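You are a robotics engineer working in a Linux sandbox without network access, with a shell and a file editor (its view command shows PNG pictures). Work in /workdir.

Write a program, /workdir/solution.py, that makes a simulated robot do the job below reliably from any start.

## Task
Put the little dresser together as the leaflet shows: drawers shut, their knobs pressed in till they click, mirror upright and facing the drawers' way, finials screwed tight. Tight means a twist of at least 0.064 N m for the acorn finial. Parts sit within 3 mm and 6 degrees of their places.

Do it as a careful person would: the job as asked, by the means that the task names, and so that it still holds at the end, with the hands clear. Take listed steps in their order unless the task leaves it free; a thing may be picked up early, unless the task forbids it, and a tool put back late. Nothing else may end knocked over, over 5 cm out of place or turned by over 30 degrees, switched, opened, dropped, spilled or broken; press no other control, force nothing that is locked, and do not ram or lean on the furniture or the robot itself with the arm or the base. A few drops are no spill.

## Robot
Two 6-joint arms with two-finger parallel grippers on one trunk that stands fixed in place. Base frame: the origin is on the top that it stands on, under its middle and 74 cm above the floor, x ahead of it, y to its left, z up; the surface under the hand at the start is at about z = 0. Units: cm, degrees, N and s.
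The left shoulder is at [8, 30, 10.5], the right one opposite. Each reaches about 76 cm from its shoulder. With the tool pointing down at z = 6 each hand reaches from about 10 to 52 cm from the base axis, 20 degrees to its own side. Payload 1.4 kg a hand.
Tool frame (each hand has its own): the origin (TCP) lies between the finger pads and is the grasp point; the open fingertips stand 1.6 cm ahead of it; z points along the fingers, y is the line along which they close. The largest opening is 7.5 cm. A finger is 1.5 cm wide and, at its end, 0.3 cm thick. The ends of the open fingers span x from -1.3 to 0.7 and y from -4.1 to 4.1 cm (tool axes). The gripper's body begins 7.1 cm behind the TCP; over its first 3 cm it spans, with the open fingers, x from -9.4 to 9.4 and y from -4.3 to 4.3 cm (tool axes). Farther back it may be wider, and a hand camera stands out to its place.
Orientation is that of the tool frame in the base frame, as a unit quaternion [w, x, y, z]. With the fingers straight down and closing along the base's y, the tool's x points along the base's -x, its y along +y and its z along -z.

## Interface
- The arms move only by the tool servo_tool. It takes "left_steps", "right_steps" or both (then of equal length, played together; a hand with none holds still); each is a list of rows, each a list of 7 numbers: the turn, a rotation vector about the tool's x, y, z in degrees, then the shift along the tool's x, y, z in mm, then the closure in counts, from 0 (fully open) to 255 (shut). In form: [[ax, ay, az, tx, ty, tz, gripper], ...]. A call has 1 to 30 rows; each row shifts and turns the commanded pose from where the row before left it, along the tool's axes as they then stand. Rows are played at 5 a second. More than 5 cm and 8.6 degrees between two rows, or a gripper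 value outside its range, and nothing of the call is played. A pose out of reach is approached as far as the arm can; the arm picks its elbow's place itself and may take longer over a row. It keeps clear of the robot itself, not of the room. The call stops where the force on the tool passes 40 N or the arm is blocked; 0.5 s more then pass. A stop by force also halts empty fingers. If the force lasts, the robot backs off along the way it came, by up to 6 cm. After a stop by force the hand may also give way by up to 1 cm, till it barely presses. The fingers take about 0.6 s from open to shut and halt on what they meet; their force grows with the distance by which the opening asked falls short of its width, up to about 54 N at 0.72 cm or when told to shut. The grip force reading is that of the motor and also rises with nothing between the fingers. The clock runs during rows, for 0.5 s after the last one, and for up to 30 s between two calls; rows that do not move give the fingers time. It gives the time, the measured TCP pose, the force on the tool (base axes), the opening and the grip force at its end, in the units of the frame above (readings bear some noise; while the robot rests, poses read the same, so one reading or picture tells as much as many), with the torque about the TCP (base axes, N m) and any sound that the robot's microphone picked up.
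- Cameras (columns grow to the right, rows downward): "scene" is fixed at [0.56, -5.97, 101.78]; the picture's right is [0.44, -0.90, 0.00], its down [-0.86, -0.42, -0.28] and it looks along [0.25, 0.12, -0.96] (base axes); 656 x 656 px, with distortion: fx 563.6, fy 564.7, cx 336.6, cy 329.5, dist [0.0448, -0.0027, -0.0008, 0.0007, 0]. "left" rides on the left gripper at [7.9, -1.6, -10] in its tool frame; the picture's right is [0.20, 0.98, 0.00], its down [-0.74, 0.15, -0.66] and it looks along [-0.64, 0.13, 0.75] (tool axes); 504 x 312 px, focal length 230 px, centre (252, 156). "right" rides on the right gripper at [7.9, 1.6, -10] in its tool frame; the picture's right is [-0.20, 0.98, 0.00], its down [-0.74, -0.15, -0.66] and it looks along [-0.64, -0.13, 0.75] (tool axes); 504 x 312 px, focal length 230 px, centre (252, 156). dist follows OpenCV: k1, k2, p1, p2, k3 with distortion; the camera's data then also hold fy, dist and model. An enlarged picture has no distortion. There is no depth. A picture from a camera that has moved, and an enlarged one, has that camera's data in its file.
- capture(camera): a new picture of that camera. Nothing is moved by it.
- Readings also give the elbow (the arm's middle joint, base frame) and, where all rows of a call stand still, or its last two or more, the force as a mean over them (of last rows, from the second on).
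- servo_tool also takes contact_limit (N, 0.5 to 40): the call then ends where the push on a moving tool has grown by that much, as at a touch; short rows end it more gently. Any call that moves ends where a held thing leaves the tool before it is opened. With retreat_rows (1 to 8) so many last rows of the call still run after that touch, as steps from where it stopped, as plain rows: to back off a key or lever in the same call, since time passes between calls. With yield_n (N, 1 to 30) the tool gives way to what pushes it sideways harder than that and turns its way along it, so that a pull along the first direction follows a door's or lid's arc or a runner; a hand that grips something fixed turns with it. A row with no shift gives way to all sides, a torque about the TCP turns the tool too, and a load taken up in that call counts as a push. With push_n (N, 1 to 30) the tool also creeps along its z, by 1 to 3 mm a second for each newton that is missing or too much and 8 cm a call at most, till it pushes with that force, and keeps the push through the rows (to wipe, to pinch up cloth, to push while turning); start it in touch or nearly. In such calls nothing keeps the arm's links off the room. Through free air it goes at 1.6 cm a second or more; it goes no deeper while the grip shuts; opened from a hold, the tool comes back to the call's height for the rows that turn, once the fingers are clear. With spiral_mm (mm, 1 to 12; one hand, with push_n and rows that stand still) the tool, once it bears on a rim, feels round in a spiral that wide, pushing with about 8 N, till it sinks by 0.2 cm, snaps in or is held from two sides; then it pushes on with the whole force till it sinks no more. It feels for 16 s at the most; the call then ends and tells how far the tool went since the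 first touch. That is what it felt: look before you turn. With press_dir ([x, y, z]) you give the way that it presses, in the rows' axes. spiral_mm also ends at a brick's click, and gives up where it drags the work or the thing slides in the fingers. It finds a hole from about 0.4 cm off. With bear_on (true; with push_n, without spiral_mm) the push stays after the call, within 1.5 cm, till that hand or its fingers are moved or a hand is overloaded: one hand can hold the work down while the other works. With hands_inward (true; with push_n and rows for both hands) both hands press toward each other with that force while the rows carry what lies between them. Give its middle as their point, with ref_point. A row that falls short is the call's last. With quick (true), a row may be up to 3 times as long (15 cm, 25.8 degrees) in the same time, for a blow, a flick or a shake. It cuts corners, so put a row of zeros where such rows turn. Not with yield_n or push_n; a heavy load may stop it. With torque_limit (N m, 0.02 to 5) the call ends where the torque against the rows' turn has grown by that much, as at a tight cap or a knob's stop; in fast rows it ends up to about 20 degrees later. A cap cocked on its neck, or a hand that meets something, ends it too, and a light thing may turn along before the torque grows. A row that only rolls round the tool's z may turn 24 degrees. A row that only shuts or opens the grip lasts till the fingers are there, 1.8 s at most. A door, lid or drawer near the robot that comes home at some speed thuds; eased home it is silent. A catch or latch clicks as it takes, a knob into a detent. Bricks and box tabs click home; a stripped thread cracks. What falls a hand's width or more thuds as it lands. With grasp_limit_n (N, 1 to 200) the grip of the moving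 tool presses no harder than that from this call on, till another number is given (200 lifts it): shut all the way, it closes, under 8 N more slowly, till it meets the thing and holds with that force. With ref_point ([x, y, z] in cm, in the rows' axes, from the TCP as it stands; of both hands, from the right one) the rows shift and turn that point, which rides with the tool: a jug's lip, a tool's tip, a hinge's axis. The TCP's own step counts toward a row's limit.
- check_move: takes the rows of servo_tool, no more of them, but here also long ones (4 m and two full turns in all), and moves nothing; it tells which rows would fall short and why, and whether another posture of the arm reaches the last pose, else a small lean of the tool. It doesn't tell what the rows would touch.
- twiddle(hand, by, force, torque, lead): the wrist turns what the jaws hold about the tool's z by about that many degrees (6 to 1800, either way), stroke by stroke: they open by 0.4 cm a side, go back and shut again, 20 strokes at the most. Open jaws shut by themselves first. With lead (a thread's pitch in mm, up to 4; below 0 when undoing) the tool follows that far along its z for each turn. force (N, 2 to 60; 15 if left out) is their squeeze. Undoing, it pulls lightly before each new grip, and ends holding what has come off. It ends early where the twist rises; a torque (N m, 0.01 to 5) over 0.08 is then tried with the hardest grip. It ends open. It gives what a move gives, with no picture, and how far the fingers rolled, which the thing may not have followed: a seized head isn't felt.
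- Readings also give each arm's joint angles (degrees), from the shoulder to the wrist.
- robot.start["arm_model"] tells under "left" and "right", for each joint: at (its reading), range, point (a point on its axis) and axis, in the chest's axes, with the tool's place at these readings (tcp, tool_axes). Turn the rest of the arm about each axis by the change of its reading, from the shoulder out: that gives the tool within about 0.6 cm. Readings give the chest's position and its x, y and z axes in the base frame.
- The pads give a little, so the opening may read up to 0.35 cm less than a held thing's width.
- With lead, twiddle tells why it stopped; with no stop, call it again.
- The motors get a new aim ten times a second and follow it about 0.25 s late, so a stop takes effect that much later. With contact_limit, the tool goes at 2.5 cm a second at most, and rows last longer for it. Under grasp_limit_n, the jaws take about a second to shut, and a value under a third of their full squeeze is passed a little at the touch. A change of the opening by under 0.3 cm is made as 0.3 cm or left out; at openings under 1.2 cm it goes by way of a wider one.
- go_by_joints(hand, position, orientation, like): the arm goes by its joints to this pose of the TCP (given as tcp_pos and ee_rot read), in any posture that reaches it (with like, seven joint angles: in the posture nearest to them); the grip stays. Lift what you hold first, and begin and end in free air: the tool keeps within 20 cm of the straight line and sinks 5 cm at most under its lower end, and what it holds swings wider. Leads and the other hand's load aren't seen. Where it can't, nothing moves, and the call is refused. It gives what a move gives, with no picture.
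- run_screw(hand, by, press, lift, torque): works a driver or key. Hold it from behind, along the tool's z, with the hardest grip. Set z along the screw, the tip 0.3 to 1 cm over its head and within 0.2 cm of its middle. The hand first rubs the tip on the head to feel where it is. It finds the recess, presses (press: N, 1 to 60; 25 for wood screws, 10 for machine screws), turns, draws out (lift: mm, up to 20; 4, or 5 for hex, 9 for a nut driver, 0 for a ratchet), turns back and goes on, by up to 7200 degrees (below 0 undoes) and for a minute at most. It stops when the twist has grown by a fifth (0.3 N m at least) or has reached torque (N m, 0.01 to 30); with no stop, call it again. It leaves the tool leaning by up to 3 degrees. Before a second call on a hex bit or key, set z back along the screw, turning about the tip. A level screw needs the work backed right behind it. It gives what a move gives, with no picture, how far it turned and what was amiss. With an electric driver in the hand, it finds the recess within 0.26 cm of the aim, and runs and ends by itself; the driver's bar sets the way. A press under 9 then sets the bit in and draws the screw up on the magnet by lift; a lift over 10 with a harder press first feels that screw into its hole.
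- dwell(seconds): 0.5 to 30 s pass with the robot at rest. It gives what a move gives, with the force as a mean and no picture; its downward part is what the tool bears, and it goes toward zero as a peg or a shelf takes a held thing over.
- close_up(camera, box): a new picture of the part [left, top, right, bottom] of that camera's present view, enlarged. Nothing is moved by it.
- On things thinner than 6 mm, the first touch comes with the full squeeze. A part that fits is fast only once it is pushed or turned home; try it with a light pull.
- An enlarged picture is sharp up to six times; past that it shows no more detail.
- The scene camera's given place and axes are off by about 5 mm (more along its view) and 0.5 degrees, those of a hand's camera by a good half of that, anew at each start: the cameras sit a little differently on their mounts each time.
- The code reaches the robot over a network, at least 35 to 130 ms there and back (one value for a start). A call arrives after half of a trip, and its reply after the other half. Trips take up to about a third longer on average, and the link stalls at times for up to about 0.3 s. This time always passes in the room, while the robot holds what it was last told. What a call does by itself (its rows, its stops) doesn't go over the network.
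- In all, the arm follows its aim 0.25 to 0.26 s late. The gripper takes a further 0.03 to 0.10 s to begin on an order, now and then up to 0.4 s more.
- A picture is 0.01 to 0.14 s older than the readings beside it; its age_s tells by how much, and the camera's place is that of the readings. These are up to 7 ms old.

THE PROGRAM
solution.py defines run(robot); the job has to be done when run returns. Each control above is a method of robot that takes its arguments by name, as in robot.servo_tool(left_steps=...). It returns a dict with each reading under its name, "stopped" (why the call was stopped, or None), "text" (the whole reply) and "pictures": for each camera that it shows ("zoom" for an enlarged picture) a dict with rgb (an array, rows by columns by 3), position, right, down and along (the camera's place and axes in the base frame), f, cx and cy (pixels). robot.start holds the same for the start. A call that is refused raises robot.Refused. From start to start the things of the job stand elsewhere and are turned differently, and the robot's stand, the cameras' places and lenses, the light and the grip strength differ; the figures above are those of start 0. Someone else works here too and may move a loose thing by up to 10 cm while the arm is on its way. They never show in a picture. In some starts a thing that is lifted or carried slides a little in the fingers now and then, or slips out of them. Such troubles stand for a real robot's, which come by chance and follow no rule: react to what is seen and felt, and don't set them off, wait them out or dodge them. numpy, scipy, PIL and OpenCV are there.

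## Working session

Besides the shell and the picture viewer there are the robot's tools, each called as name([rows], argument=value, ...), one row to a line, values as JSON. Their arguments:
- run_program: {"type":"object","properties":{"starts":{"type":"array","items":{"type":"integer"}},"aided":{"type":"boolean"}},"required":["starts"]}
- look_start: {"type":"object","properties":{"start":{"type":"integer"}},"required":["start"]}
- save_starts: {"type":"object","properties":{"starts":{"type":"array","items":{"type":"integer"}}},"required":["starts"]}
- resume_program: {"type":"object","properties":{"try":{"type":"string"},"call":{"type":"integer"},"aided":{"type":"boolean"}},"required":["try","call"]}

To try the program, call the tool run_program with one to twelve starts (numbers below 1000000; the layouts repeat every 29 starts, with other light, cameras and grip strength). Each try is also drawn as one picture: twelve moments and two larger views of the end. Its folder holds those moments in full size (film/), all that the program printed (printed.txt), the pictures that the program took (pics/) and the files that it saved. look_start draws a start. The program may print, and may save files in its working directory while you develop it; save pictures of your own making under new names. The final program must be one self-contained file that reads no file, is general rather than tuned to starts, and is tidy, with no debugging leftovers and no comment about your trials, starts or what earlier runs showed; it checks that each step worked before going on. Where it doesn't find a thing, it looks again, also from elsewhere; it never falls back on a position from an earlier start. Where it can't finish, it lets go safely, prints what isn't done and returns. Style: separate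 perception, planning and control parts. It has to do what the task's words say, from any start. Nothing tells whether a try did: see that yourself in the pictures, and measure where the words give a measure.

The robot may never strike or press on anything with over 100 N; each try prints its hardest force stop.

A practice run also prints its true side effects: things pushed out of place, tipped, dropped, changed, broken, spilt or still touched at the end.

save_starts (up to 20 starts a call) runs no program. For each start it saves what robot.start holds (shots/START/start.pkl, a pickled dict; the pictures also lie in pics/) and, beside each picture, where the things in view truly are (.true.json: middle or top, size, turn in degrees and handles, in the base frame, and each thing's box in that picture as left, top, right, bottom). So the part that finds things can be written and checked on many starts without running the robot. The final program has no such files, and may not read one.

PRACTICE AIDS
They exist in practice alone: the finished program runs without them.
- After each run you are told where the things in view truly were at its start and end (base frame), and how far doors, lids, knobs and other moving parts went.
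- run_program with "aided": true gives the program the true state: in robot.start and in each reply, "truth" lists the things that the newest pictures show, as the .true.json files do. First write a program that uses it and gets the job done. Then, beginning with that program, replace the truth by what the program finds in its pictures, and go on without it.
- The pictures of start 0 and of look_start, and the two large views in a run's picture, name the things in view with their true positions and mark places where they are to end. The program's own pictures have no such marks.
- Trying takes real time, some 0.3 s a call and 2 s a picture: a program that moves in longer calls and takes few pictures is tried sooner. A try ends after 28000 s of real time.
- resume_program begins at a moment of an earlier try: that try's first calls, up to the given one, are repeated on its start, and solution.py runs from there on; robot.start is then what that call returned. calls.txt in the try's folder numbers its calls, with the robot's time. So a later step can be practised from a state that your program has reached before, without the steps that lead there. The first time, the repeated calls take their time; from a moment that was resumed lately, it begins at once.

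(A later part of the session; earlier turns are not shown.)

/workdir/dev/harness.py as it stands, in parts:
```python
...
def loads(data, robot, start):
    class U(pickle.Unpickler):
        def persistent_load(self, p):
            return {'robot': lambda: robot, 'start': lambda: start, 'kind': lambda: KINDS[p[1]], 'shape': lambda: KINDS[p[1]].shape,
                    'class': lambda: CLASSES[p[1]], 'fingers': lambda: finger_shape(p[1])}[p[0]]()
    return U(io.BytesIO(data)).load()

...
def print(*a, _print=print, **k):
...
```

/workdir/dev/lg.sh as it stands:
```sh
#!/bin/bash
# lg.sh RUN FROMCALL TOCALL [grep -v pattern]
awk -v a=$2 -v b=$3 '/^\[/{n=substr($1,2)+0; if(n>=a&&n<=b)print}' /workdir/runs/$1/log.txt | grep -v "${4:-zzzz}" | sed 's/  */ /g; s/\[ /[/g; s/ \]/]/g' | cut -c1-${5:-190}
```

run_program(starts=[22,24,53,82,111,32,36,38,39,40,41,51], aided=true)

```text
start 22: the program ran to its end; ended at 1901 s after 1023 calls; force stops 0; side effects: none; picture: runs/052_start22/film.png
truly, at the start (base frame, cm): little teal chest middle [33.8, -2.2, 4.9], turned -90.0 degrees; little drawer middle [28.7, 18.3, 2.8], turned -90.0 degrees; little drawer middle [42.2, 18.2, 2.8], turned -90.0 degrees; scalloped rail middle [33.1, -25.7, 2.4], turned -90.0 degrees; mirror post middle [26.1, -20.2, 8.4], turned -90.0 degrees; mirror post middle [26.1, -26.2, 8.4], turned 90.0 degrees; arched mirror middle [41.1, -25.8, 7.8], turned -90.0 degrees; brass drawer knob middle [28.1, 29.3, 2.4], turned -90.0 degrees; brass drawer knob middle [36.1, 29.3, 2.4], turned -90.0 degrees; acorn finial middle [15.6, -32.1, 1.2], turned 158.0 degrees; acorn finial middle [36.0, -41.1, 1.2], turned 157.0 degrees; dresser project board middle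 [35.7, -2.2, 1.4], turned -90.0 degrees; yellow t-shirt middle [63.9, 15.6, 3.5], its own corners (two of the hem, then the upper outer ends) [[66.3, 9.6, 0.1], [61.6, 14.7, 0.1], [65.0, 26.2, 0.1], [67.8, 18.0, 0.1]], the middle of its top edge [66.0, 17.2, 7.7], 17% lying open; dresser leaflet middle [64.4, -15.9, 13.3], turned -90.0 degrees; doll armchair middle [19.0, -26.5, -21.8], turned -90.0 degrees; armchair leaflet middle [49.5, -26.6, -21.2], turned 0.0 degrees
truly, at the end (base frame, cm): little teal chest middle [34.3, -2.5, 4.9], turned -91.0 degrees; little drawer middle [32.9, -7.7, 4.6], turned -91.0 degrees; little drawer middle [33.0, 2.9, 4.6], turned -91.0 degrees; scalloped rail middle [36.3, -2.5, 8.9], turned -91.0 degrees; mirror post middle [36.4, 5.9, 15.0], turned -91.0 degrees; mirror post middle [36.3, -10.8, 15.0], turned 89.0 degrees; arched mirror middle [36.4, -2.7, 18.6], turned -91.0 degrees; brass drawer knob middle [27.0, 3.0, 4.6], turned -91.0 degrees; brass drawer knob middle [26.9, -7.6, 4.6], turned -91.0 degrees; acorn finial middle [36.4, 6.4, 23.4], turned 153.0 degrees; acorn finial middle [36.3, -11.4, 23.4], turned 129.0 degrees; dresser project board middle [35.7, -2.3, 1.4], turned -90.0 degrees; dresser leaflet middle [64.4, -15.9, 13.3], turned -90.0 degrees; yellow t-shirt middle [63.9, 15.6, 3.5], its own corners (two of the hem, then the upper outer ends) [[66.3, 9.6, 0.1], [61.6, 14.7, 0.1], [65.0, 26.2, 0.1], [67.8, 18.0, 0.1]], the middle of its top edge [66.0, 17.2, 7.7], 17% lying open; doll armchair middle [19.0, -26.5, -21.8], turned -90.0 degrees
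[1023 1901s] end pics 369 cpu 127 wall 3984

start 24: the program ran to its end; ended at 579 s after 398 calls; force stops 0; side effects: none; picture: runs/052_start24/film.png
truly, at the start (base frame, cm): little teal chest middle [29.5, -1.8, 4.9], turned 0.0 degrees; little drawer middle [27.0, 21.1, 2.8], turned -94.0 degrees; little drawer middle [40.4, 20.3, 2.8], turned -94.0 degrees; scalloped rail middle [28.0, -23.2, 2.4], turned -94.0 degrees; mirror post middle [20.8, -17.1, 8.3], turned -94.0 degrees; mirror post middle [20.4, -23.2, 8.3], turned 86.0 degrees; arched mirror middle [34.6, -23.8, 7.7], turned -94.0 degrees; brass drawer knob middle [27.7, 41.8, 1.0], turned 77.0 degrees; brass drawer knob middle [35.1, 26.5, 1.6], turned 89.0 degrees; acorn finial middle [-4.2, -31.3, 1.2], turned 13.0 degrees; acorn finial middle [26.4, -38.0, 1.2], turned 103.0 degrees; top rail middle [24.8, -26.5, -8.5], turned -90.0 degrees; dresser leaflet middle [63.2, -16.4, 13.3], turned -90.0 degrees; yellow t-shirt middle [63.9, 15.6, 3.5], its own corners (two of the hem, then the upper outer ends) [[66.3, 9.6, 0.1], [61.6, 14.7, 0.1], [65.0, 26.2, 0.1], [67.8, 18.0, 0.1]], the middle of its top edge [66.0, 17.2, 7.7], 17% lying open; dresser project board middle [32.4, 0.2, 1.4], turned -94.0 degrees; split spindle middle [24.8, -28.1, -16.7], turned 90.0 degrees
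truly, at the end (base frame, cm): little teal chest middle [36.8, -0.3, 4.9], turned -92.0 degrees; little drawer middle [35.2, -5.5, 4.6], turned -92.0 degrees; little drawer middle [35.7, 5.0, 4.6], turned -92.0 degrees; scalloped rail middle [28.0, -23.2, 2.4], turned -94.0 degrees; mirror post middle [20.9, -17.1, 8.3], turned -94.0 degrees; mirror post middle [20.5, -23.1, 8.3], turned 86.0 degrees; arched mirror middle [36.2, -23.7, 7.8], turned -94.0 degrees; brass drawer knob middle [27.7, 41.8, 1.0], turned 77.0 degrees; brass drawer knob middle [29.2, -5.3, 4.6], turned 88.0 degrees; acorn finial middle [-4.2, -31.3, 1.2], turned 13.0 degrees; acorn finial middle [26.4, -38.0, 1.2], turned 103.0 degrees; dresser project board middle [32.4, 0.2, 1.4], turned -94.0 degrees; dresser leaflet middle [63.2, -16.4, 13.3], turned -90.0 degrees; top rail middle [24.8, -26.5, -8.5], turned -90.0 degrees; yellow t-shirt middle [63.9, 15.6, 3.5], its own corners (two of the hem, then the upper outer ends) [[66.3, 9.6, 0.1], [61.6, 14.7, 0.1], [65.0, 26.2, 0.1], [67.8, 18.0, 0.1]], the middle of its top edge [66.0, 17.2, 7.7], 17% lying open; cracked spindle middle [24.8, -21.7, -16.7], turned 90.0 degrees
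[82] chest: the knob has been moved
[258] knob 1: the mirror has been moved
[326] knob 2: the knob cannot be brought into reach
[338] knob 2: the knob cannot be brought into reach
[350] knob 2: the knob cannot be brought into reach
[362] knob 2: the knob cannot be brought into reach
[374] knob 2: the knob cannot be brought into reach
[386] knob 2: the knob cannot be brought into reach
[398] knob 2: the knob cannot be brought into reach
[398 577s] FAILED knob 2 Trouble('knob 2 failed')
[398 577s] end pics 222 cpu 109 wall 1150

start 53: the program ran to its end; ended at 677 s after 418 calls; force stops 0; side effects: none; picture: runs/052_start53/film.png
truly, at the start (base frame, cm): little teal chest middle [29.5, -1.8, 4.9], turned 0.0 degrees; little drawer middle [27.0, 21.1, 2.8], turned -94.0 degrees; little drawer middle [40.4, 20.3, 2.8], turned -94.0 degrees; scalloped rail middle [28.0, -23.2, 2.4], turned -94.0 degrees; mirror post middle [20.8, -17.1, 8.3], turned -94.0 degrees; arched mirror middle [34.4, -23.8, 7.7], turned -94.0 degrees; brass drawer knob middle [27.7, 41.8, 1.0], turned 77.0 degrees; brass drawer knob middle [35.1, 26.5, 1.6], turned 89.0 degrees; acorn finial middle [-4.2, -31.3, 1.2], turned 13.0 degrees; acorn finial middle [26.4, -38.0, 1.2], turned 103.0 degrees; dresser leaflet middle [63.2, -16.4, 13.3], turned -90.0 degrees; yellow t-shirt middle [63.9, 15.6, 3.5], its own corners (two of the hem, then the upper outer ends) [[66.3, 9.6, 0.1], [61.6, 14.7, 0.1], [65.0, 26.2, 0.1], [67.8, 18.0, 0.1]], the middle of its top edge [66.0, 17.2, 7.7], 17% lying open; dresser project board middle [32.4, 0.2, 1.4], turned -94.0 degrees; armchair leaflet middle [49.5, -26.6, -21.2], turned 0.0 degrees; doll armchair middle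 [19.0, -26.5, -21.8], turned -90.0 degrees
truly, at the end (base frame, cm): little teal chest middle [35.8, -0.4, 4.9], turned -93.0 degrees; little drawer middle [34.2, -5.7, 4.6], turned -93.0 degrees; little drawer middle [34.7, 4.9, 4.6], turned -93.0 degrees; scalloped rail middle [28.0, -23.2, 2.4], turned -94.0 degrees; mirror post middle [20.9, -17.1, 8.3], turned -94.0 degrees; mirror post middle [20.5, -23.1, 8.3], turned 86.0 degrees; arched mirror middle [34.2, -23.5, 7.6], turned -94.0 degrees; brass drawer knob middle [27.7, 41.8, 1.0], turned 77.0 degrees; brass drawer knob middle [28.2, -5.4, 4.6], turned 87.0 degrees; acorn finial middle [-4.2, -31.3, 1.2], turned 13.0 degrees; acorn finial middle [26.4, -38.0, 1.2], turned 103.0 degrees; dresser project board middle [32.4, 0.2, 1.4], turned -94.0 degrees; dresser leaflet middle [63.2, -16.4, 13.3], turned -90.0 degrees; yellow t-shirt middle [63.9, 15.6, 3.5], its own corners (two of the hem, then the upper outer ends) [[66.3, 9.6, 0.1], [61.6, 14.7, 0.1], [65.0, 26.2, 0.1], [67.8, 18.0, 0.1]], the middle of its top edge [66.0, 17.2, 7.7], 17% lying open; armchair leaflet middle [49.5, -26.6, -21.2], turned 0.0 degrees; doll armchair middle [19.0, -26.5, -21.8], turned -90.0 degrees
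[140] chest: the knob has been moved
[346] knob 2: the knob cannot be brought into reach
[358] knob 2: the knob cannot be brought into reach
[370] knob 2: the knob cannot be brought into reach
[382] knob 2: the knob cannot be brought into reach
[394] knob 2: the knob cannot be brought into reach
[406] knob 2: the knob cannot be brought into reach
[418] knob 2: the knob cannot be brought into reach
[418 676s] FAILED knob 2 Trouble('knob 2 failed')
[418 676s] end pics 226 cpu 122 wall 1229

start 82: the program ran to its end; ended at 638 s after 466 calls; force stops 0; side effects: none; picture: runs/052_start82/film.png
truly, at the start (base frame, cm): little teal chest middle [29.5, -1.8, 4.9], turned 0.0 degrees; little drawer middle [27.0, 21.1, 2.8], turned -94.0 degrees; little drawer middle [40.4, 20.3, 2.8], turned -94.0 degrees; scalloped rail middle [28.0, -23.2, 2.4], turned -94.0 degrees; mirror post middle [20.8, -17.1, 8.3], turned -94.0 degrees; mirror post middle [20.4, -23.2, 8.3], turned 86.0 degrees; arched mirror middle [34.3, -23.8, 7.6], turned -94.0 degrees; brass drawer knob middle [27.7, 41.8, 1.0], turned 77.0 degrees; brass drawer knob middle [35.1, 26.5, 1.6], turned 89.0 degrees; acorn finial middle [-4.2, -31.3, 1.2], turned 13.0 degrees; acorn finial middle [26.4, -38.0, 1.2], turned 103.0 degrees; dresser leaflet middle [63.2, -16.4, 13.3], turned -90.0 degrees; yellow t-shirt middle [63.9, 15.6, 3.5], its own corners (two of the hem, then the upper outer ends) [[66.3, 9.6, 0.1], [61.6, 14.7, 0.1], [65.0, 26.2, 0.1], [67.8, 18.0, 0.1]], the middle of its top edge [66.0, 17.2, 7.7], 17% lying open; dresser project board middle [32.4, 0.2, 1.4], turned -94.0 degrees
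truly, at the end (base frame, cm): little teal chest middle [35.9, -0.2, 4.9], turned -94.0 degrees; little drawer middle [34.2, -5.4, 4.6], turned -94.0 degrees; little drawer middle [34.9, 5.3, 4.6], turned -94.0 degrees; scalloped rail middle [28.0, -23.2, 2.4], turned -94.0 degrees; mirror post middle [20.9, -17.1, 8.3], turned -94.0 degrees; mirror post middle [20.5, -23.1, 8.3], turned 86.0 degrees; arched mirror middle [34.3, -23.5, 7.6], turned -94.0 degrees; brass drawer knob middle [28.9, 5.7, 4.6], turned 86.0 degrees; brass drawer knob middle [28.2, -5.0, 4.6], turned 86.0 degrees; acorn finial middle [-4.2, -31.3, 1.2], turned 13.0 degrees; acorn finial middle [26.4, -38.0, 1.2], turned 103.0 degrees; dresser project board middle [32.4, 0.2, 1.4], turned -94.0 degrees; yellow t-shirt middle [63.9, 15.6, 3.5], its own corners (two of the hem, then the upper outer ends) [[66.3, 9.6, 0.1], [61.6, 14.7, 0.1], [65.0, 26.2, 0.1], [67.8, 18.0, 0.1]], the middle of its top edge [66.0, 17.2, 7.7], 17% lying open; dresser leaflet middle [63.2, -16.4, 13.3], turned -90.0 degrees
[68] chest: the knob has been moved
[370] rail: the rail cannot be brought into reach
[386] rail: the rail cannot be brought into reach
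[402] rail: the rail cannot be brought into reach
[418] rail: the rail cannot be brought into reach
[434] rail: the rail cannot be brought into reach
[450] rail: the rail cannot be brought into reach
[466] rail: the rail cannot be brought into reach
[466 638s] FAILED rail Trouble('rail failed')
[466 638s] end pics 245 cpu 106 wall 1278

start 111: the program ran to its end; ended at 1400 s after 718 calls; force stops 0; side effects: none; picture: runs/052_start111/film.png
truly, at the start (base frame, cm): little teal chest middle [29.5, -1.8, 4.9], turned 0.0 degrees; little drawer middle [27.0, 21.1, 2.8], turned -94.0 degrees; little drawer middle [40.4, 20.3, 2.8], turned -94.0 degrees; scalloped rail middle [28.0, -23.2, 2.4], turned -94.0 degrees; mirror post middle [20.8, -17.1, 8.3], turned -94.0 degrees; arched mirror middle [34.3, -23.8, 7.6], turned -94.0 degrees; brass drawer knob middle [27.7, 41.8, 1.0], turned 77.0 degrees; brass drawer knob middle [35.1, 26.5, 1.6], turned 89.0 degrees; acorn finial middle [-4.2, -31.3, 1.2], turned 13.0 degrees; acorn finial middle [26.4, -38.0, 1.2], turned 103.0 degrees; dresser leaflet middle [63.2, -16.4, 13.3], turned -90.0 degrees; yellow t-shirt middle [63.9, 15.6, 3.5], its own corners (two of the hem, then the upper outer ends) [[66.3, 9.6, 0.1], [61.6, 14.7, 0.1], [65.0, 26.2, 0.1], [67.8, 18.0, 0.1]], the middle of its top edge [66.0, 17.2, 7.7], 17% lying open; dresser project board middle [32.4, 0.2, 1.4], turned -94.0 degrees; armchair leaflet middle [49.5, -26.6, -21.2], turned 0.0 degrees; doll armchair middle [19.0, -26.5, -21.8], turned -90.0 degrees
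truly, at the end (base frame, cm): little teal chest middle [36.9, -0.2, 4.9], turned -89.0 degrees; little drawer middle [35.7, -5.6, 4.6], turned -89.0 degrees; little drawer middle [35.3, 5.2, 4.6], turned -89.0 degrees; scalloped rail middle [26.8, -23.0, 2.4], turned -95.0 degrees; mirror post middle [19.3, -22.8, 8.3], turned 85.0 degrees; arched mirror middle [33.1, -23.4, 7.6], turned -95.0 degrees; brass drawer knob middle [27.7, 41.8, 1.0], turned 77.0 degrees; brass drawer knob middle [34.6, 31.7, 2.4], turned 85.0 degrees; acorn finial middle [-4.2, -31.3, 1.2], turned 13.0 degrees; acorn finial middle [26.4, -38.0, 1.2], turned 103.0 degrees; yellow t-shirt middle [63.9, 15.6, 3.5], its own corners (two of the hem, then the upper outer ends) [[66.3, 9.6, 0.1], [61.6, 14.7, 0.1], [65.0, 26.2, 0.1], [67.8, 18.0, 0.1]], the middle of its top edge [66.0, 17.2, 7.7], 17% lying open; dresser project board middle [31.7, 0.2, 1.4], turned -95.0 degrees; doll armchair middle [19.0, -26.5, -21.8], turned -90.0 degrees
[20] chest: the right arm found no free way
[313] knob 1: the knob did not click
[392] knob 1: the chest was not found
[478] knob 1: there is no room to hold the chest down
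[554] knob 1: the mirror has been moved
[616] knob 1: the chest is not where it was
[694] knob 1: the chest was not found
[718] knob 1: the knob cannot be brought into reach
[718 1400s] FAILED knob 1 Trouble('knob 1 failed')
[718 1400s] end pics 364 cpu 304 wall 2361

start 32: the program ran to its end; ended at 2009 s after 1062 calls; force stops 0; side effects: none; picture: runs/052_start32/film.png
truly, at the start (base frame, cm): little teal chest middle [34.1, 4.4, 4.9], turned 170.0 degrees; little drawer middle [28.0, 21.2, 2.8], turned -89.0 degrees; little drawer middle [41.5, 21.5, 2.8], turned -89.0 degrees; scalloped rail middle [33.4, -22.7, 2.4], turned -89.0 degrees; mirror post middle [26.3, -17.3, 8.4], turned -89.0 degrees; mirror post middle [26.3, -22.5, 8.3], turned 91.0 degrees; arched mirror middle [41.4, -22.5, 7.8], turned -89.0 degrees; brass drawer knob middle [27.2, 32.2, 2.4], turned -89.0 degrees; brass drawer knob middle [35.2, 32.3, 2.4], turned -89.0 degrees; acorn finial middle [23.6, -29.0, 1.8], turned 20.0 degrees; acorn finial middle [20.6, -37.9, 1.2], turned -124.0 degrees; yellow t-shirt middle [63.9, 15.6, 3.5], its own corners (two of the hem, then the upper outer ends) [[66.3, 9.6, 0.1], [61.6, 14.7, 0.1], [65.0, 26.2, 0.1], [67.8, 18.0, 0.1]], the middle of its top edge [66.0, 17.2, 7.7], 17% lying open; dresser project board middle [35.4, 0.9, 1.4], turned -89.0 degrees; dresser leaflet middle [64.1, -16.9, 13.3], turned -91.0 degrees; doll armchair middle [19.0, -26.5, -21.8], turned -90.0 degrees; armchair leaflet middle [49.5, -26.6, -21.2], turned 0.0 degrees
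truly, at the end (base frame, cm): little teal chest middle [35.6, 0.7, 4.9], turned -90.0 degrees; little drawer middle [34.2, -4.6, 4.6], turned -90.0 degrees; little drawer middle [34.2, 6.0, 4.6], turned -90.0 degrees; scalloped rail middle [37.6, 0.6, 8.9], turned -90.0 degrees; mirror post middle [37.7, 9.0, 15.0], turned -90.0 degrees; mirror post middle [37.7, -7.7, 15.0], turned 90.0 degrees; arched mirror middle [37.7, 0.8, 18.6], turned -90.0 degrees; brass drawer knob middle [28.2, -4.6, 4.6], turned -90.0 degrees; acorn finial middle [37.7, 9.5, 23.4], turned -113.0 degrees; acorn finial middle [37.7, -8.2, 23.4], turned -138.0 degrees; dresser project board middle [35.5, 0.9, 1.4], turned -89.0 degrees; dresser leaflet middle [64.1, -16.9, 13.3], turned -91.0 degrees; yellow t-shirt middle [63.9, 15.6, 3.5], its own corners (two of the hem, then the upper outer ends) [[66.3, 9.6, 0.1], [61.6, 14.7, 0.1], [65.0, 26.2, 0.1], [67.8, 18.0, 0.1]], the middle of its top edge [66.0, 17.2, 7.7], 17% lying open; doll armchair middle [19.0, -26.5, -21.8], turned -90.0 degrees
[380] rail: the rail is not where it was
[1062 2009s] end pics 392 cpu 147 wall 4046

start 36: the program ran to its end; ended at 2406 s after 1274 calls; force stops 0; side effects: none; picture: runs/052_start36/film.png
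truly, at the start (base frame, cm): little teal chest middle [26.4, 2.3, 4.9], turned 90.0 degrees; little drawer middle [22.9, 26.0, 2.8], turned -90.0 degrees; little drawer middle [36.4, 26.0, 2.8], turned -90.0 degrees; scalloped rail middle [27.5, -18.0, 2.4], turned -90.0 degrees; mirror post middle [20.5, -12.5, 8.4], turned -90.0 degrees; mirror post middle [20.5, -18.5, 8.4], turned 90.0 degrees; arched mirror middle [35.5, -18.0, 7.8], turned -90.0 degrees; brass drawer knob middle [22.3, 37.0, 2.4], turned -90.0 degrees; brass drawer knob middle [30.3, 37.0, 2.4], turned -90.0 degrees; acorn finial middle [28.7, -33.7, 1.2], turned -53.0 degrees; yellow t-shirt middle [58.9, 20.6, 3.5], its own corners (two of the hem, then the upper outer ends) [[61.3, 14.6, 0.1], [56.6, 19.7, 0.1], [60.0, 31.2, 0.1], [62.8, 23.0, 0.1]], the middle of its top edge [61.0, 22.2, 7.7], 17% lying open; dresser leaflet middle [57.6, -10.6, 13.3], turned -89.0 degrees; dresser project board middle [30.0, 5.5, 1.4], turned -90.0 degrees; spindle middle [19.8, -26.3, -16.7], turned 90.0 degrees; armchair leaflet middle [44.5, -21.6, -21.2], turned 0.0 degrees; doll armchair middle [14.0, -21.5, -21.8], turned -90.0 degrees
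truly, at the end (base frame, cm): little teal chest middle [32.1, 5.0, 4.9], turned -93.0 degrees; little drawer middle [30.5, -0.2, 4.6], turned -93.0 degrees; little drawer middle [31.1, 10.3, 4.6], turned -93.0 degrees; scalloped rail middle [34.2, 4.8, 8.9], turned -93.0 degrees; mirror post middle [34.7, 13.2, 15.0], turned -93.0 degrees; mirror post middle [33.7, -3.4, 15.0], turned 87.0 degrees; arched mirror middle [34.1, 5.0, 18.6], turned -93.0 degrees; brass drawer knob middle [25.1, 10.7, 4.6], turned -93.0 degrees; brass drawer knob middle [24.5, 0.1, 4.6], turned -93.0 degrees; acorn finial middle [33.7, -3.9, 23.4], turned 164.0 degrees; acorn finial middle [34.7, 13.7, 23.4], turned -117.0 degrees; dresser project board middle [30.1, 5.5, 1.4], turned -90.0 degrees; dresser leaflet middle [57.6, -10.6, 13.3], turned -89.0 degrees; yellow t-shirt middle [58.9, 20.6, 3.5], its own corners (two of the hem, then the upper outer ends) [[61.3, 14.6, 0.1], [56.6, 19.7, 0.1], [60.0, 31.2, 0.1], [62.8, 23.0, 0.1]], the middle of its top edge [61.0, 22.2, 7.7], 17% lying open
[55] chest: the finial has been moved
[578] mirror: the finial was not found
[906] finial 2: the finial was not found
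[987] finial 2: the finial is not where it was
[1226] mirror upright: the fingers missed the mirror
[1234] mirror upright: the mirror cannot be reached
[1242] mirror upright: the mirror cannot be reached
[1250] mirror upright: the mirror cannot be reached
[1258] mirror upright: the mirror cannot be reached
[1266] mirror upright: the mirror cannot be reached
[1274] mirror upright: the mirror cannot be reached
[1274 2405s] FAILED mirror upright Trouble('mirror upright failed')
[1274 2405s] end pics 521 cpu 202 wall 4360

start 38: the program ran to its end; ended at 1854 s after 1012 calls; force stops 0; side effects: none; picture: runs/052_start38/film.png
truly, at the start (base frame, cm): little teal chest middle [32.8, 7.7, 4.9], turned 179.0 degrees; little drawer middle [26.7, 25.9, 2.8], turned -93.0 degrees; little drawer middle [40.2, 25.1, 2.8], turned -93.0 degrees; scalloped rail middle [28.7, -18.3, 2.4], turned -93.0 degrees; mirror post middle [22.0, -12.4, 8.4], turned -93.0 degrees; mirror post middle [21.6, -18.4, 8.4], turned 87.0 degrees; arched mirror middle [36.6, -18.8, 7.8], turned -93.0 degrees; brass drawer knob middle [26.7, 36.9, 2.4], turned -93.0 degrees; brass drawer knob middle [34.7, 36.5, 2.4], turned -93.0 degrees; acorn finial middle [21.8, -23.7, 1.8], turned 170.0 degrees; acorn finial middle [31.4, -8.1, 1.8], turned 115.0 degrees; yellow t-shirt middle [63.9, 20.6, 3.5], its own corners (two of the hem, then the upper outer ends) [[66.3, 14.6, 0.1], [61.6, 19.7, 0.1], [65.0, 31.2, 0.1], [67.8, 23.0, 0.1]], the middle of its top edge [66.0, 22.2, 7.7], 17% lying open; dresser leaflet middle [62.5, -12.5, 13.3], turned -93.0 degrees; dresser project board middle [32.5, 5.0, 1.4], turned -93.0 degrees
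truly, at the end (base frame, cm): little teal chest middle [34.5, 5.0, 4.9], turned -100.0 degrees; little drawer middle [32.3, 0.1, 4.6], turned -100.0 degrees; little drawer middle [34.1, 10.5, 4.6], turned -100.0 degrees; scalloped rail middle [36.5, 4.6, 8.9], turned -100.0 degrees; mirror post middle [38.0, 12.8, 15.0], turned -100.0 degrees; mirror post middle [35.1, -3.6, 15.0], turned 80.0 degrees; arched mirror middle [36.6, 4.5, 18.6], turned -100.0 degrees; brass drawer knob middle [28.2, 11.5, 4.6], turned -100.0 degrees; brass drawer knob middle [26.4, 1.1, 4.6], turned -100.0 degrees; acorn finial middle [38.1, 13.3, 23.4], turned -101.0 degrees; acorn finial middle [35.0, -4.1, 23.4], turned -136.0 degrees; dresser project board middle [32.6, 5.0, 1.4], turned -93.0 degrees; dresser leaflet middle [62.5, -12.5, 13.3], turned -93.0 degrees; yellow t-shirt middle [63.9, 20.6, 3.5], its own corners (two of the hem, then the upper outer ends) [[66.3, 14.6, 0.1], [61.6, 19.7, 0.1], [65.0, 31.2, 0.1], [67.8, 23.0, 0.1]], the middle of its top edge [66.0, 22.2, 7.7], 17% lying open
[1012 1854s] end pics 361 cpu 104 wall 3905

start 39: the program ran to its end; ended at 1859 s after 1001 calls; force stops 0; side effects: none; picture: runs/052_start39/film.png
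truly, at the start (base frame, cm): little teal chest middle [31.5, -0.4, 4.9], turned 152.0 degrees; little drawer middle [25.0, 21.7, 2.8], turned -91.0 degrees; little drawer middle [38.5, 21.5, 2.8], turned -91.0 degrees; scalloped rail middle [28.9, -22.4, 2.4], turned -91.0 degrees; mirror post middle [22.0, -16.8, 8.4], turned -91.0 degrees; mirror post middle [21.9, -22.8, 8.4], turned 89.0 degrees; arched mirror middle [36.9, -22.5, 7.8], turned -91.0 degrees; brass drawer knob middle [24.5, 32.7, 2.4], turned -91.0 degrees; brass drawer knob middle [32.5, 32.6, 2.4], turned -91.0 degrees; acorn finial middle [20.3, -30.8, 2.3], turned 89.0 degrees; acorn finial middle [24.4, -39.0, 1.2], turned -95.0 degrees; dresser leaflet middle [59.5, -18.8, 13.3], turned -93.0 degrees; yellow t-shirt middle [63.9, 15.6, 3.5], its own corners (two of the hem, then the upper outer ends) [[66.3, 9.6, 0.1], [61.6, 14.7, 0.1], [65.0, 26.2, 0.1], [67.8, 18.0, 0.1]], the middle of its top edge [66.0, 17.2, 7.7], 17% lying open; dresser project board middle [31.8, 1.1, 1.4], turned -91.0 degrees
truly, at the end (base frame, cm): little teal chest middle [35.2, 1.6, 4.9], turned -92.0 degrees; little drawer middle [33.7, -3.6, 4.6], turned -92.0 degrees; little drawer middle [34.0, 7.0, 4.6], turned -92.0 degrees; scalloped rail middle [37.3, 1.5, 8.9], turned -92.0 degrees; mirror post middle [37.6, 9.8, 15.0], turned -92.0 degrees; mirror post middle [37.0, -6.8, 15.0], turned 88.0 degrees; arched mirror middle [37.3, 1.4, 18.6], turned -92.0 degrees; brass drawer knob middle [28.0, 7.2, 4.6], turned -92.0 degrees; brass drawer knob middle [27.7, -3.4, 4.6], turned -92.0 degrees; acorn finial middle [37.6, 10.3, 23.4], turned 75.0 degrees; acorn finial middle [37.0, -7.3, 23.4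], turned -142.0 degrees; dresser leaflet middle [59.5, -18.8, 13.3], turned -93.0 degrees; dresser project board middle [31.7, 1.1, 1.4], turned -91.0 degrees; yellow t-shirt middle [63.9, 15.6, 3.5], its own corners (two of the hem, then the upper outer ends) [[66.3, 9.6, 0.1], [61.6, 14.7, 0.1], [65.0, 26.2, 0.1], [67.8, 18.0, 0.1]], the middle of its top edge [66.0, 17.2, 7.7], 17% lying open
[1001 1859s] end pics 364 cpu 122 wall 3975

start 40: the program ran to its end; ended at 2279 s after 1345 calls; force stops 0; side effects: none; picture: runs/052_start40/film.png
truly, at the start (base frame, cm): little teal chest middle [31.7, 1.9, 4.9], turned -85.0 degrees; little drawer middle [24.8, 21.9, 2.8], turned -85.0 degrees; little drawer middle [38.2, 23.0, 2.8], turned -85.0 degrees; scalloped rail middle [33.0, -21.6, 2.4], turned -85.0 degrees; mirror post middle [25.6, -16.7, 8.4], turned -85.0 degrees; mirror post middle [26.7, -21.7, 8.3], turned 95.0 degrees; arched mirror middle [41.0, -20.9, 7.8], turned -85.0 degrees; brass drawer knob middle [23.2, 32.9, 2.4], turned -85.0 degrees; brass drawer knob middle [31.2, 33.5, 2.4], turned -85.0 degrees; acorn finial middle [21.8, -22.6, 1.8], turned 131.0 degrees; acorn finial middle [35.1, -37.5, 1.2], turned -5.0 degrees; yellow t-shirt middle [63.9, 15.6, 3.5], its own corners (two of the hem, then the upper outer ends) [[66.3, 9.6, 0.1], [61.6, 14.7, 0.1], [65.0, 26.2, 0.1], [67.8, 18.0, 0.1]], the middle of its top edge [66.0, 17.2, 7.7], 17% lying open; dresser project board middle [33.5, 2.1, 1.4], turned -85.0 degrees; dresser leaflet middle [63.0, -19.0, 13.3], turned -90.0 degrees; doll armchair middle [19.0, -26.5, -21.8], turned -90.0 degrees; armchair leaflet middle [49.5, -26.6, -21.2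], turned 0.0 degrees
truly, at the end (base frame, cm): little teal chest middle [35.7, 2.5, 4.9], turned -87.0 degrees; little drawer middle [34.6, -2.8, 4.6], turned -87.0 degrees; little drawer middle [34.1, 7.8, 4.6], turned -87.0 degrees; scalloped rail middle [37.7, 2.6, 8.9], turned -87.0 degrees; mirror post middle [37.4, 11.0, 15.0], turned -87.0 degrees; mirror post middle [38.1, -5.8, 15.0], turned 92.0 degrees; arched mirror middle [37.8, 2.8, 18.6], turned -87.0 degrees; brass drawer knob middle [28.1, 7.5, 4.6], turned -87.0 degrees; brass drawer knob middle [28.6, -3.1, 4.6], turned -87.0 degrees; acorn finial middle [37.3, 11.5, 23.4], turned 127.0 degrees; acorn finial middle [38.2, -6.4, 23.4], turned -155.0 degrees; dresser project board middle [33.5, 2.2, 1.4], turned -85.0 degrees; dresser leaflet middle [63.0, -19.0, 13.3], turned -90.0 degrees; yellow t-shirt middle [63.9, 15.6, 3.5], its own corners (two of the hem, then the upper outer ends) [[66.3, 9.6, 0.1], [61.6, 14.7, 0.1], [65.0, 26.2, 0.1], [67.8, 18.0, 0.1]], the middle of its top edge [66.0, 17.2, 7.7], 17% lying open; doll armchair middle [19.0, -26.5, -21.8], turned -90.0 degrees
[660] mirror: the mirror would not go in
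[1345 2278s] end pics 467 cpu 159 wall 4796

start 41: the program ran to its end; ended at 770 s after 555 calls; force stops 0; side effects: mini knob0 is still touched; picture: runs/052_start41/film.png
truly, at the start (base frame, cm): little teal chest middle [26.4, 3.4, 4.9], turned 88.0 degrees; little drawer middle [23.3, 22.8, 2.8], turned -91.0 degrees; little drawer middle [36.8, 22.5, 2.8], turned -91.0 degrees; scalloped rail middle [27.0, -21.3, 2.4], turned -91.0 degrees; mirror post middle [20.0, -21.7, 8.4], turned 89.0 degrees; arched mirror middle [35.0, -21.5, 7.8], turned -91.0 degrees; brass drawer knob middle [22.9, 33.8, 2.4], turned -91.0 degrees; brass drawer knob middle [30.9, 33.7, 2.4], turned -91.0 degrees; acorn finial middle [14.3, -27.8, 1.7], turned -151.0 degrees; acorn finial middle [23.5, -24.2, 1.8], turned -158.0 degrees; yellow t-shirt middle [58.9, 20.6, 3.5], its own corners (two of the hem, then the upper outer ends) [[61.3, 14.6, 0.1], [56.6, 19.7, 0.1], [60.0, 31.2, 0.1], [62.8, 23.0, 0.1]], the middle of its top edge [61.0, 22.2, 7.7], 17% lying open; dresser leaflet middle [58.6, -12.2, 13.3], turned -89.0 degrees; dresser project board middle [30.0, 2.1, 1.4], turned -91.0 degrees; spindle middle [19.8, -26.3, -16.7], turned 90.0 degrees; armchair leaflet middle [44.5, -21.6, -21.2], turned 0.0 degrees; doll armchair middle [14.0, -21.5, -21.8], turned -90.0 degrees
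truly, at the end (base frame, cm): little teal chest middle [35.8, 1.7, 4.9], turned -93.0 degrees; little drawer middle [34.2, -3.6, 4.6], turned -93.0 degrees; little drawer middle [33.9, 7.1, 4.6], turned -92.0 degrees; scalloped rail middle [27.2, -21.5, 2.4], turned -91.0 degrees; mirror post middle [20.3, -15.9, 8.4], turned -91.0 degrees; mirror post middle [20.1, -21.9, 8.4], turned 89.0 degrees; arched mirror middle [35.2, -21.7, 7.8], turned -91.0 degrees; brass drawer knob middle [38.6, 31.9, 8.0], turned -102.0 degrees; brass drawer knob middle [28.2, -3.3, 4.6], turned -93.0 degrees; acorn finial middle [14.5, -28.0, 1.7], turned -148.0 degrees; acorn finial middle [23.6, -24.4, 1.8], turned -158.0 degrees; dresser project board middle [30.1, 1.9, 1.4], turned -91.0 degrees; yellow t-shirt middle [58.9, 20.6, 3.5], its own corners (two of the hem, then the upper outer ends) [[61.3, 14.6, 0.1], [56.6, 19.7, 0.1], [60.0, 31.2, 0.1], [62.8, 23.0, 0.1]], the middle of its top edge [61.0, 22.2, 7.7], 17% lying open; dresser leaflet middle [58.6, -12.2, 13.3], turned -89.0 degrees; split spindle middle [19.8, -23.1, -16.7], turned 90.0 degrees; spindle middle [19.8, -26.3, -16.7], turned 90.0 degrees
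[395] knob 2: the knob did not click
[502] knob 2: something holds the left arm back
[515] knob 2: something holds the left arm back
[525] knob 2: something holds the left arm back
[535] knob 2: something holds the left arm back
[545] knob 2: something holds the left arm back
[555] knob 2: something holds the left arm back
[555 770s] FAILED knob 2 Trouble('knob 2 failed')
[555 770s] end pics 245 cpu 110 wall 1877

start 51: the program ran to its end; ended at 2084 s after 1109 calls; force stops 0; side effects: none; picture: runs/052_start51/film.png
truly, at the start (base frame, cm): little teal chest middle [33.8, -2.2, 4.9], turned -90.0 degrees; little drawer middle [28.7, 18.3, 2.8], turned -90.0 degrees; little drawer middle [42.2, 18.2, 2.8], turned -90.0 degrees; scalloped rail middle [33.1, -25.7, 2.4], turned -90.0 degrees; mirror post middle [26.1, -20.2, 8.4], turned -90.0 degrees; mirror post middle [26.1, -26.2, 8.4], turned 90.0 degrees; arched mirror middle [41.1, -25.8, 7.8], turned -90.0 degrees; brass drawer knob middle [28.1, 29.3, 2.4], turned -90.0 degrees; brass drawer knob middle [36.1, 29.3, 2.4], turned -90.0 degrees; acorn finial middle [15.6, -32.1, 1.2], turned 158.0 degrees; acorn finial middle [36.0, -41.1, 1.2], turned 157.0 degrees; dresser project board middle [35.7, -2.2, 1.4], turned -90.0 degrees; yellow t-shirt middle [63.9, 15.6, 3.5], its own corners (two of the hem, then the upper outer ends) [[66.3, 9.6, 0.1], [61.6, 14.7, 0.1], [65.0, 26.2, 0.1], [67.8, 18.0, 0.1]], the middle of its top edge [66.0, 17.2, 7.7], 17% lying open; dresser leaflet middle [64.4, -15.9, 13.3], turned -90.0 degrees
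truly, at the end (base frame, cm): little teal chest middle [34.1, -2.1, 4.9], turned -92.0 degrees; little drawer middle [32.6, -7.3, 4.6], turned -92.0 degrees; little drawer middle [32.9, 3.3, 4.6], turned -92.0 degrees; scalloped rail middle [36.1, -2.2, 8.9], turned -92.0 degrees; mirror post middle [36.4, 6.2, 15.0], turned -92.0 degrees; mirror post middle [35.9, -10.5, 15.0], turned 88.0 degrees; arched mirror middle [36.2, -2.3, 18.6], turned -92.0 degrees; brass drawer knob middle [26.9, 3.5, 4.6], turned -92.0 degrees; brass drawer knob middle [26.6, -7.1, 4.6], turned -92.0 degrees; acorn finial middle [35.9, -11.0, 23.4], turned 11.0 degrees; acorn finial middle [36.4, 6.7, 23.4], turned 99.0 degrees; dresser project board middle [35.7, -2.2, 1.4], turned -90.0 degrees; dresser leaflet middle [64.4, -15.9, 13.3], turned -90.0 degrees; yellow t-shirt middle [63.9, 15.6, 3.5], its own corners (two of the hem, then the upper outer ends) [[66.3, 9.6, 0.1], [61.6, 14.7, 0.1], [65.0, 26.2, 0.1], [67.8, 18.0, 0.1]], the middle of its top edge [66.0, 17.2, 7.7], 17% lying open
[1109 2084s] end pics 408 cpu 171 wall 4120
```

```bash
cd /workdir; grep -E "TROUBLE|FAILED" runs/052_start41/log.txt | cut -c1-200; dev/lg.sh 052_start41 335 400 'glide|near|TRUE|measure' 170 | head -80
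```

```text
[395 560s] TROUBLE knob 2: the knob did not click < put_knob click_in
[502 724s] TROUBLE knob 2: something holds the left arm back < put_knob enter line_up settle glide follow
[515 742s] TROUBLE knob 2: something holds the left arm back < recover put_away set_down travel follow
[525 749s] TROUBLE knob 2: something holds the left arm back < recover put_away set_down travel follow
[535 756s] TROUBLE knob 2: something holds the left arm back < recover put_away set_down travel follow
[545 763s] TROUBLE knob 2: something holds the left arm back < recover put_away set_down travel follow
[555 770s] TROUBLE knob 2: something holds the left arm back < recover put_away set_down travel follow
[555 770s] FAILED knob 2 Trouble('knob 2 failed')
[336 478s] measure 2 knob ev 0.83/395 mv 0.02/0.1 drawer ev 0.75/221 mv 0.01/0.0 chest ev 0.73/251 mv 0.00/0.0 hands 0.02/0.1 0.01/0.0 cpu 0.4
[336 478s] check knob in -0.28 tip -0.28 aside [0.11 -0. 0.44] turn [-0.1 -0.1 0.1]
[337 480s] glide left want [0.87 0.35 -0.23 -0.73 -0.45 -1.07] left [0.07 -0.32 0.33 -0.4 0.05 0.07] err [0.04 0.01 0.03]
[338 483s] press left [2. 0. -0.] (0.1, 14) moved [-0.08 0.02 -0.02] turned [0.3 0.6 -0.2]
[339 487s] press left [2. 0. -0.] (0.25, 14) moved [0.01 -0.04 -0.03] turned [0.1 0.5 -0.2]
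[340 490s] press left [2. 0. -0.] (0.45, 14) moved [0.02 0.06 0.06] turned [-0.2 0.4 -0.1]
[342 490s] measure 2 knob ev 0.83/371 mv 0.14/0.4 drawer ev 0.71/230 mv 0.05/0.1 chest ev 0.90/135 mv 0.05/0.0 hands 0.11/0.2 0.00/0.0 cpu 0.4
[342 490s] check knob in -0.04 tip -0.04 aside [0.27 -0. 0.41] turn [0.4 0.3 -0.2]
[344 494s] glide left want [-1.01 -0.44 0.33 0.7 0.36 1.12] left [-0.08 -0.11 0.3 -0.16 0.15 -0.04] err [-0.04 0.07 -0.07]
[345 495s] glide left want [0.49 0.05 2.15 -2.14 0.28 -0.29] left [0.09 0.15 0.35 -0.32 0.21 -0.06] err [0.05 0.13 -0.2]
[346 496s] glide left want [0.09 0.15 0.35 -0.32 0.21 -0.06] left [0.08 -0.04 0.25 -0.22 0.09 -0.05] err [0.04 0.08 -0.08]
[347 497s] glide left want [0.08 -0.04 0.25 -0.22 0.09 -0.05] left [0.08 -0.05 0.25 -0.22 0.18 0.04] err [0.06 0.08 -0.07]
[349 497s] measure 2 knob ev 0.80/393 mv 0.03/0.3 drawer ev 0.77/215 mv 0.04/0.1 chest ev 0.80/217 mv 0.04/0.0 hands 0.02/0.0 0.01/0.0 cpu 0.4
[349 497s] check knob in -0.46 tip -0.46 aside [-0.07 -0. -0.33] turn [0. 0.5 -0.]
[350 500s] glide left want [0.98 0.23 0.17 -1.27 0.07 -1.22] left [-0.01 0.1 -0.3 -0.51 0.08 0.15] err [0.19 -0.32 0.17]
[351 503s] press left [2. 0. 0.] (0.1, 14) moved [-0. -0.05 0.04] turned [0.5 0.5 -0.]
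[352 507s] press left [2. 0. 0.] (0.25, 14) moved [-0.01 0.07 -0.06] turned [0.9 0.5 -0.1]
[353 510s] press left [2. 0. 0.] (0.45, 14) moved [-0.05 -0.09 0.04] turned [0.3 0.4 -0.2]
[355 510s] measure 2 knob ev 0.80/359 mv 0.10/0.6 drawer ev 0.80/205 mv 0.03/0.1 chest ev 0.81/201 mv 0.03/0.0 hands 0.06/0.1 0.02/0.0 cpu 0.4
[355 510s] check knob in -0.05 tip -0.05 aside [-0.42 -0. -0.49] turn [-0. -0.2 0.4]
[357 514s] glide left want [-0.95 -0.42 0.32 0.67 0.34 1.05] left [-0.11 0.32 -0.04 0.01 0.14 -0.01] err [-0.01 -0.01 -0.12]
[358 515s] glide left want [0.03 0.76 -1.95 1.39 -0.37 -0.03] left [-0.02 0.05 -0.16 0.02 -0.12 -0.09] err [0. -0.09 0.04]
[359 516s] glide left want [-0.02 0.05 -0.16 0.02 -0.12 -0.09] left [-0.01 -0.15 0.35 -0.1 -0.12 -0.21] err [-0.09 0.11 -0.11]
[360 517s] glide left want [-0.01 -0.15 0.35 -0.1 -0.12 -0.21] left [-0.03 0.05 -0.15 -0.2 0.18 -0.] err [0.11 -0.12 0.09]
[362 517s] measure 2 knob ev 0.81/398 mv 0.08/0.4 drawer ev 0.82/216 mv 0.02/0.0 chest ev 0.80/251 mv 0.01/0.0 hands 0.06/0.1 0.01/0.0 cpu 0.4
[362 517s] check knob in -0.43 tip -0.43 aside [-0.11 -0. -0.06] turn [0.1 0.6 0.2]
[363 519s] glide left want [-0.29 -0.1 -0.09 -0.21 0.51 0.21] left [-0.21 0.01 -0.1 0.01 0.13 0.12] err [-0.03 -0.11 0.06]
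[364 520s] glide left want [-0.21 0.01 -0.1 0.01 0.13 0.12] left [-0.21 0.01 -0.1 0.01 0.13 -0.08] err [-0.03 -0.09 0.06]
[365 521s] glide left want [-0.21 0.01 -0.1 0.01 0.13 -0.08] left [0.21 0.02 -0.12 0.02 0.02 -0.07] err [0.12 0.02 0.05]
[367 521s] measure 2 knob ev 0.83/402 mv 0.05/0.2 drawer ev 0.82/219 mv 0.02/0.0 chest ev 0.80/250 mv 0.01/0.0 hands 0.04/0.1 0.01/0.0 cpu 0.4
[367 521s] check knob in -0.44 tip -0.44 aside [0.02 -0. 0.09] turn [0.1 -0.1 0.1]
[368 524s] glide left want [1.19 0.49 -0.55 -0.57 -0.54 -1.11] left [0.1 -0.06 -0.18 -0.25 0.06 0.13] err [0.16 -0.15 0.15]
[369 527s] press left [2. 0. 0.] (0.1, 14) moved [0.02 -0.08 0.06] turned [0.4 0. -0.1]
[370 531s] press left [2. 0. 0.] (0.25, 14) moved [0.03 0.01 -0.06] turned [0.4 0.2 -0.2]
[371 534s] press left [2. 0. 0.] (0.45, 14) moved [0.42 0.08 0.1] turned [0.6 -1. 0.4]
[373 534s] measure 2 knob ev 0.84/341 mv 0.07/0.4 drawer ev 0.84/218 mv 0.10/0.3 chest ev 0.82/236 mv 0.04/0.0 hands 0.05/0.1 0.00/0.0 cpu 0.4
[373 534s] check knob in 0.43 tip 0.43 aside [-0.05 -0. -0.01] turn [-0.2 -0.9 0.5]
[376 538s] measure 2 knob ev 0.86/293 mv 0.16/0.3 drawer ev 0.82/225 mv 0.02/0.1 chest ev 0.83/243 mv 0.01/0.1 hands 0.17/0.3 0.18/0.3 cpu 0.4
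[376 538s] check knob in 0.75 tip 0.75 aside [-0.04 -0. -0.04] turn [0.2 -0.7 0.4]
[379 541s] measure 2 knob ev 0.84/275 mv 0.04/0.2 drawer ev 0.82/221 mv 0.04/0.1 chest ev 0.83/238 mv 0.04/0.0 hands 0.04/0.1 0.03/0.1 cpu 0.4
[379 541s] check knob in 0.83 tip 0.83 aside [-0.06 -0. -0.07] turn [0.2 -0.1 0.5]
[382 544s] measure 2 knob ev 0.87/268 mv 0.14/0.3 drawer ev 0.83/209 mv 0.21/0.6 chest ev 0.84/215 mv 0.14/0.5 hands 0.09/0.2 0.04/0.1 cpu 0.7
[382 544s] check knob in 0.84 tip 0.84 aside [-0.06 0. -0.04] turn [-0.2 -0.3 0.7]
[385 548s] measure 2 knob ev 0.88/259 mv 0.06/0.3 drawer ev 0.71/228 mv 0.25/0.7 chest ev 0.69/253 mv 0.25/0.6 hands 0.05/0.1 0.06/0.1 cpu 0.7
[385 548s] check knob in 0.85 tip 0.85 aside [-0.41 -0. -0.04] turn [-0.5 -0.6 1.2]
[388 551s] measure 2 knob ev 0.84/228 mv 0.12/0.2 drawer ev 0.66/231 mv 0.12/1.4 chest ev 0.69/255 mv 0.13/1.3 hands 0.12/0.2 0.29/0.2 cpu 0.5
[388 551s] check knob in 1.12 tip 1.12 aside [-0.85 0. -0.16] turn [-1.2 -0.9 2.3]
[391 554s] measure 2 knob ev 0.85/228 mv 0.06/0.3 drawer ev 0.68/213 mv 0.25/1.2 chest ev 0.81/213 mv 0.12/1.1 hands 0.05/0.2 0.13/0.1 cpu 0.5
[391 554s] check knob in 1.18 tip 1.18 aside [-0.89 0. -0.17] turn [-1.5 -1. 2.9]
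[394 558s] measure 2 knob ev 0.85/225 mv 0.13/0.5 drawer ev 0.70/207 mv 0.25/1.1 chest ev 0.82/210 mv 0.15/1.1 hands 0.12/0.3 0.19/0.1 cpu 0.5
[394 558s] check knob in 1.20 tip 1.20 aside [-0.89 0. -0.17] turn [-1.6 -0.9 3.3]
[395 560s] TROUBLE knob 2: the knob did not click < put_knob click_in
[400 561s] measure 4 knob ev 0.82/298 mv 0.14/0.6 drawer ev 0.77/323 mv 0.68/0.2 chest ev 0.72/469 mv 0.64/0.5 hands 0.14/0.5 0.12/0.2 cpu 0.9
[400 561s] check knob in 1.09 tip 1.09 aside [-0.14 0. -0.13] turn [-1.4 -1.7 3.8]
```

```bash
cd /workdir; cat dev/lg.sh; grep -E "REPLY|==|take|press right|travel right" runs/052_start41/log.txt | awk -F'[][ ]' '$2>200 && $2<520' | cut -c1-170 | head -50; python3 - <<'E'
import json
for l in open('/workdir/runs/052_start41/truth.txt'):
    c,t,x=json.loads(l)
    if c in (300,367,373,376,379,382,385,388,391,394,400,405,410,420,440,470,500,502):
        print(c,[(a[0].split()[-1][:3],a[1],a[2]) for a in x if any(k in a[0] for k in ('chest','drawer','board'))and (a[1][1]>0)])
E
```

```text
#!/bin/bash
# lg.sh RUN FROMCALL TOCALL [grep -v pattern]
awk -v a=$2 -v b=$3 '/^\[/{n=substr($1,2)+0; if(n>=a&&n<=b)print}' /workdir/runs/$1/log.txt | grep -v "${4:-zzzz}" | sed 's/  */ /g; s/\[ /[/g; s/ \]/]/g' | cut -c1-${5:-190}
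[208 312s] REPLY ['heard: snap'] None ['heard', 'truth']
[218 321s] == knob 2
[218 321s] take knob left z [-0.09  0.   -1.  ] x [-1.    0.02  0.09] depth 1.42 score 14.33
[250 360s] take knob left z [ 0.64 -0.01 -0.77] x [-0.77  0.02 -0.64] depth 1.42 score 7.38
[269 389s]  travel right to [35.47 -1.3  11.51] q [ 40.  25. -14. -27.  16.  17.] left [-0.13 -0.28  0.41 -0.3   0.36  0.01] cpu 0.1
[272 394s]   press right [ -0.  -0. -22.] () moved [-0.01  0.   -0.21] turned [ 0.1 -0.1  0. ]
[414 574s]  travel right to [34.36 -0.82 11.81] q [ 38.  37. -31. -10.  22.  14.] left [-0.06  0.5  -0.31  0.09 -0.47  0.22] cpu 0.0
[417 579s]   press right [ -0.  -0. -22.] () moved [-0.    0.04  0.02] turned [0.3 0.2 0. ]
[444 626s] REPLY ['heard: pop'] None ['heard', 'truth']
300 [('che', [34.9, 2.0, 4.9], -89.0), ('dra', [33.5, 7.3, 4.6], -89.0), ('kno', [26.7, 7.1, 4.7], -90.0), ('boa', [30.0, 2.1, 1.4], -91.0)]
367 [('che', [35.0, 2.0, 4.9], -90.0), ('dra', [33.6, 7.3, 4.6], -90.0), ('kno', [26.3, 7.2, 4.8], -89.0), ('boa', [30.0, 2.1, 1.4], -91.0)]
373 [('che', [35.0, 2.0, 4.9], -90.0), ('dra', [33.6, 7.3, 4.7], -90.0), ('kno', [27.2, 7.3, 4.8], -89.0), ('boa', [30.0, 2.1, 1.4], -91.0)]
376 [('che', [35.0, 2.1, 4.9], -90.0), ('dra', [33.6, 7.3, 4.7], -90.0), ('kno', [27.5, 7.3, 4.7], -90.0), ('boa', [30.0, 2.1, 1.4], -91.0)]
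379 [('che', [35.0, 2.1, 4.9], -90.0), ('dra', [33.6, 7.3, 4.7], -90.0), ('kno', [27.6, 7.2, 4.7], -90.0), ('boa', [30.0, 2.1, 1.4], -91.0)]
382 [('che', [35.1, 2.1, 4.9], -90.0), ('dra', [33.8, 7.3, 4.7], -90.0), ('kno', [27.8, 7.4, 4.7], -90.0), ('boa', [30.0, 2.1, 1.4], -91.0)]
385 [('che', [35.3, 2.1, 4.9], -91.0), ('dra', [34.0, 7.4, 4.7], -91.0), ('kno', [28.0, 7.5, 4.7], -91.0), ('boa', [30.0, 2.1, 1.4], -91.0)]
388 [('che', [35.5, 2.2, 4.9], -92.0), ('dra', [34.4, 7.5, 4.7], -92.0), ('kno', [28.4, 7.7, 4.7], -92.0), ('boa', [30.1, 2.1, 1.4], -91.0)]
391 [('che', [35.7, 2.2, 4.9], -94.0), ('dra', [34.7, 7.5, 4.7], -94.0), ('kno', [28.7, 7.9, 4.7], -94.0), ('boa', [30.1, 2.1, 1.4], -91.0)]
394 [('che', [35.9, 2.2, 4.9], -95.0), ('dra', [35.0, 7.5, 4.7], -95.0), ('kno', [29.1, 8.0, 4.7], -95.0), ('boa', [30.1, 2.1, 1.4], -91.0)]
400 [('che', [35.9, 2.2, 4.9], -95.0), ('dra', [35.0, 7.6, 4.7], -94.0), ('kno', [29.0, 8.1, 4.7], -94.0), ('boa', [30.1, 2.1, 1.4], -91.0)]
405 [('che', [35.9, 2.2, 4.9], -95.0), ('dra', [33.5, 7.7, 4.6], -94.0), ('kno', [27.5, 8.1, 4.6], -94.0), ('boa', [30.1, 2.1, 1.4], -91.0)]
410 [('che', [35.9, 2.2, 4.9], -95.0), ('dra', [33.5, 7.7, 4.6], -94.0), ('kno', [27.5, 8.1, 4.6], -94.0), ('boa', [30.1, 2.1, 1.4], -91.0)]
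420 [('che', [35.9, 2.2, 4.9], -95.0), ('dra', [32.4, 7.8, 4.7], -95.0), ('kno', [26.5, 8.2, 4.8], -94.0), ('boa', [30.1, 2.1, 1.4], -91.0)]
440 [('che', [35.9, 2.1, 4.9], -95.0), ('dra', [32.3, 7.7, 4.6], -94.0), ('kno', [26.3, 8.1, 4.6], -94.0), ('boa', [30.1, 2.1, 1.4], -91.0)]
470 [('che', [35.8, 1.9, 4.9], -94.0), ('dra', [31.6, 7.4, 4.6], -92.0), ('kno', [25.1, 7.6, 4.5], -93.0), ('boa', [30.1, 2.0, 1.4], -91.0)]
500 [('che', [35.8, 1.7, 4.9], -93.0), ('dra', [32.1, 7.2, 4.6], -92.0), ('kno', [25.6, 7.4, 4.5], -92.0), ('boa', [30.1, 1.9, 1.4], -91.0)]
502 [('che', [35.8, 1.7, 4.9], -93.0), ('dra', [33.7, 7.1, 4.6], -92.0), ('kno', [27.0, 1.1, 5.5], -98.0), ('boa', [30.1, 1.9, 1.4], -91.0)]
```

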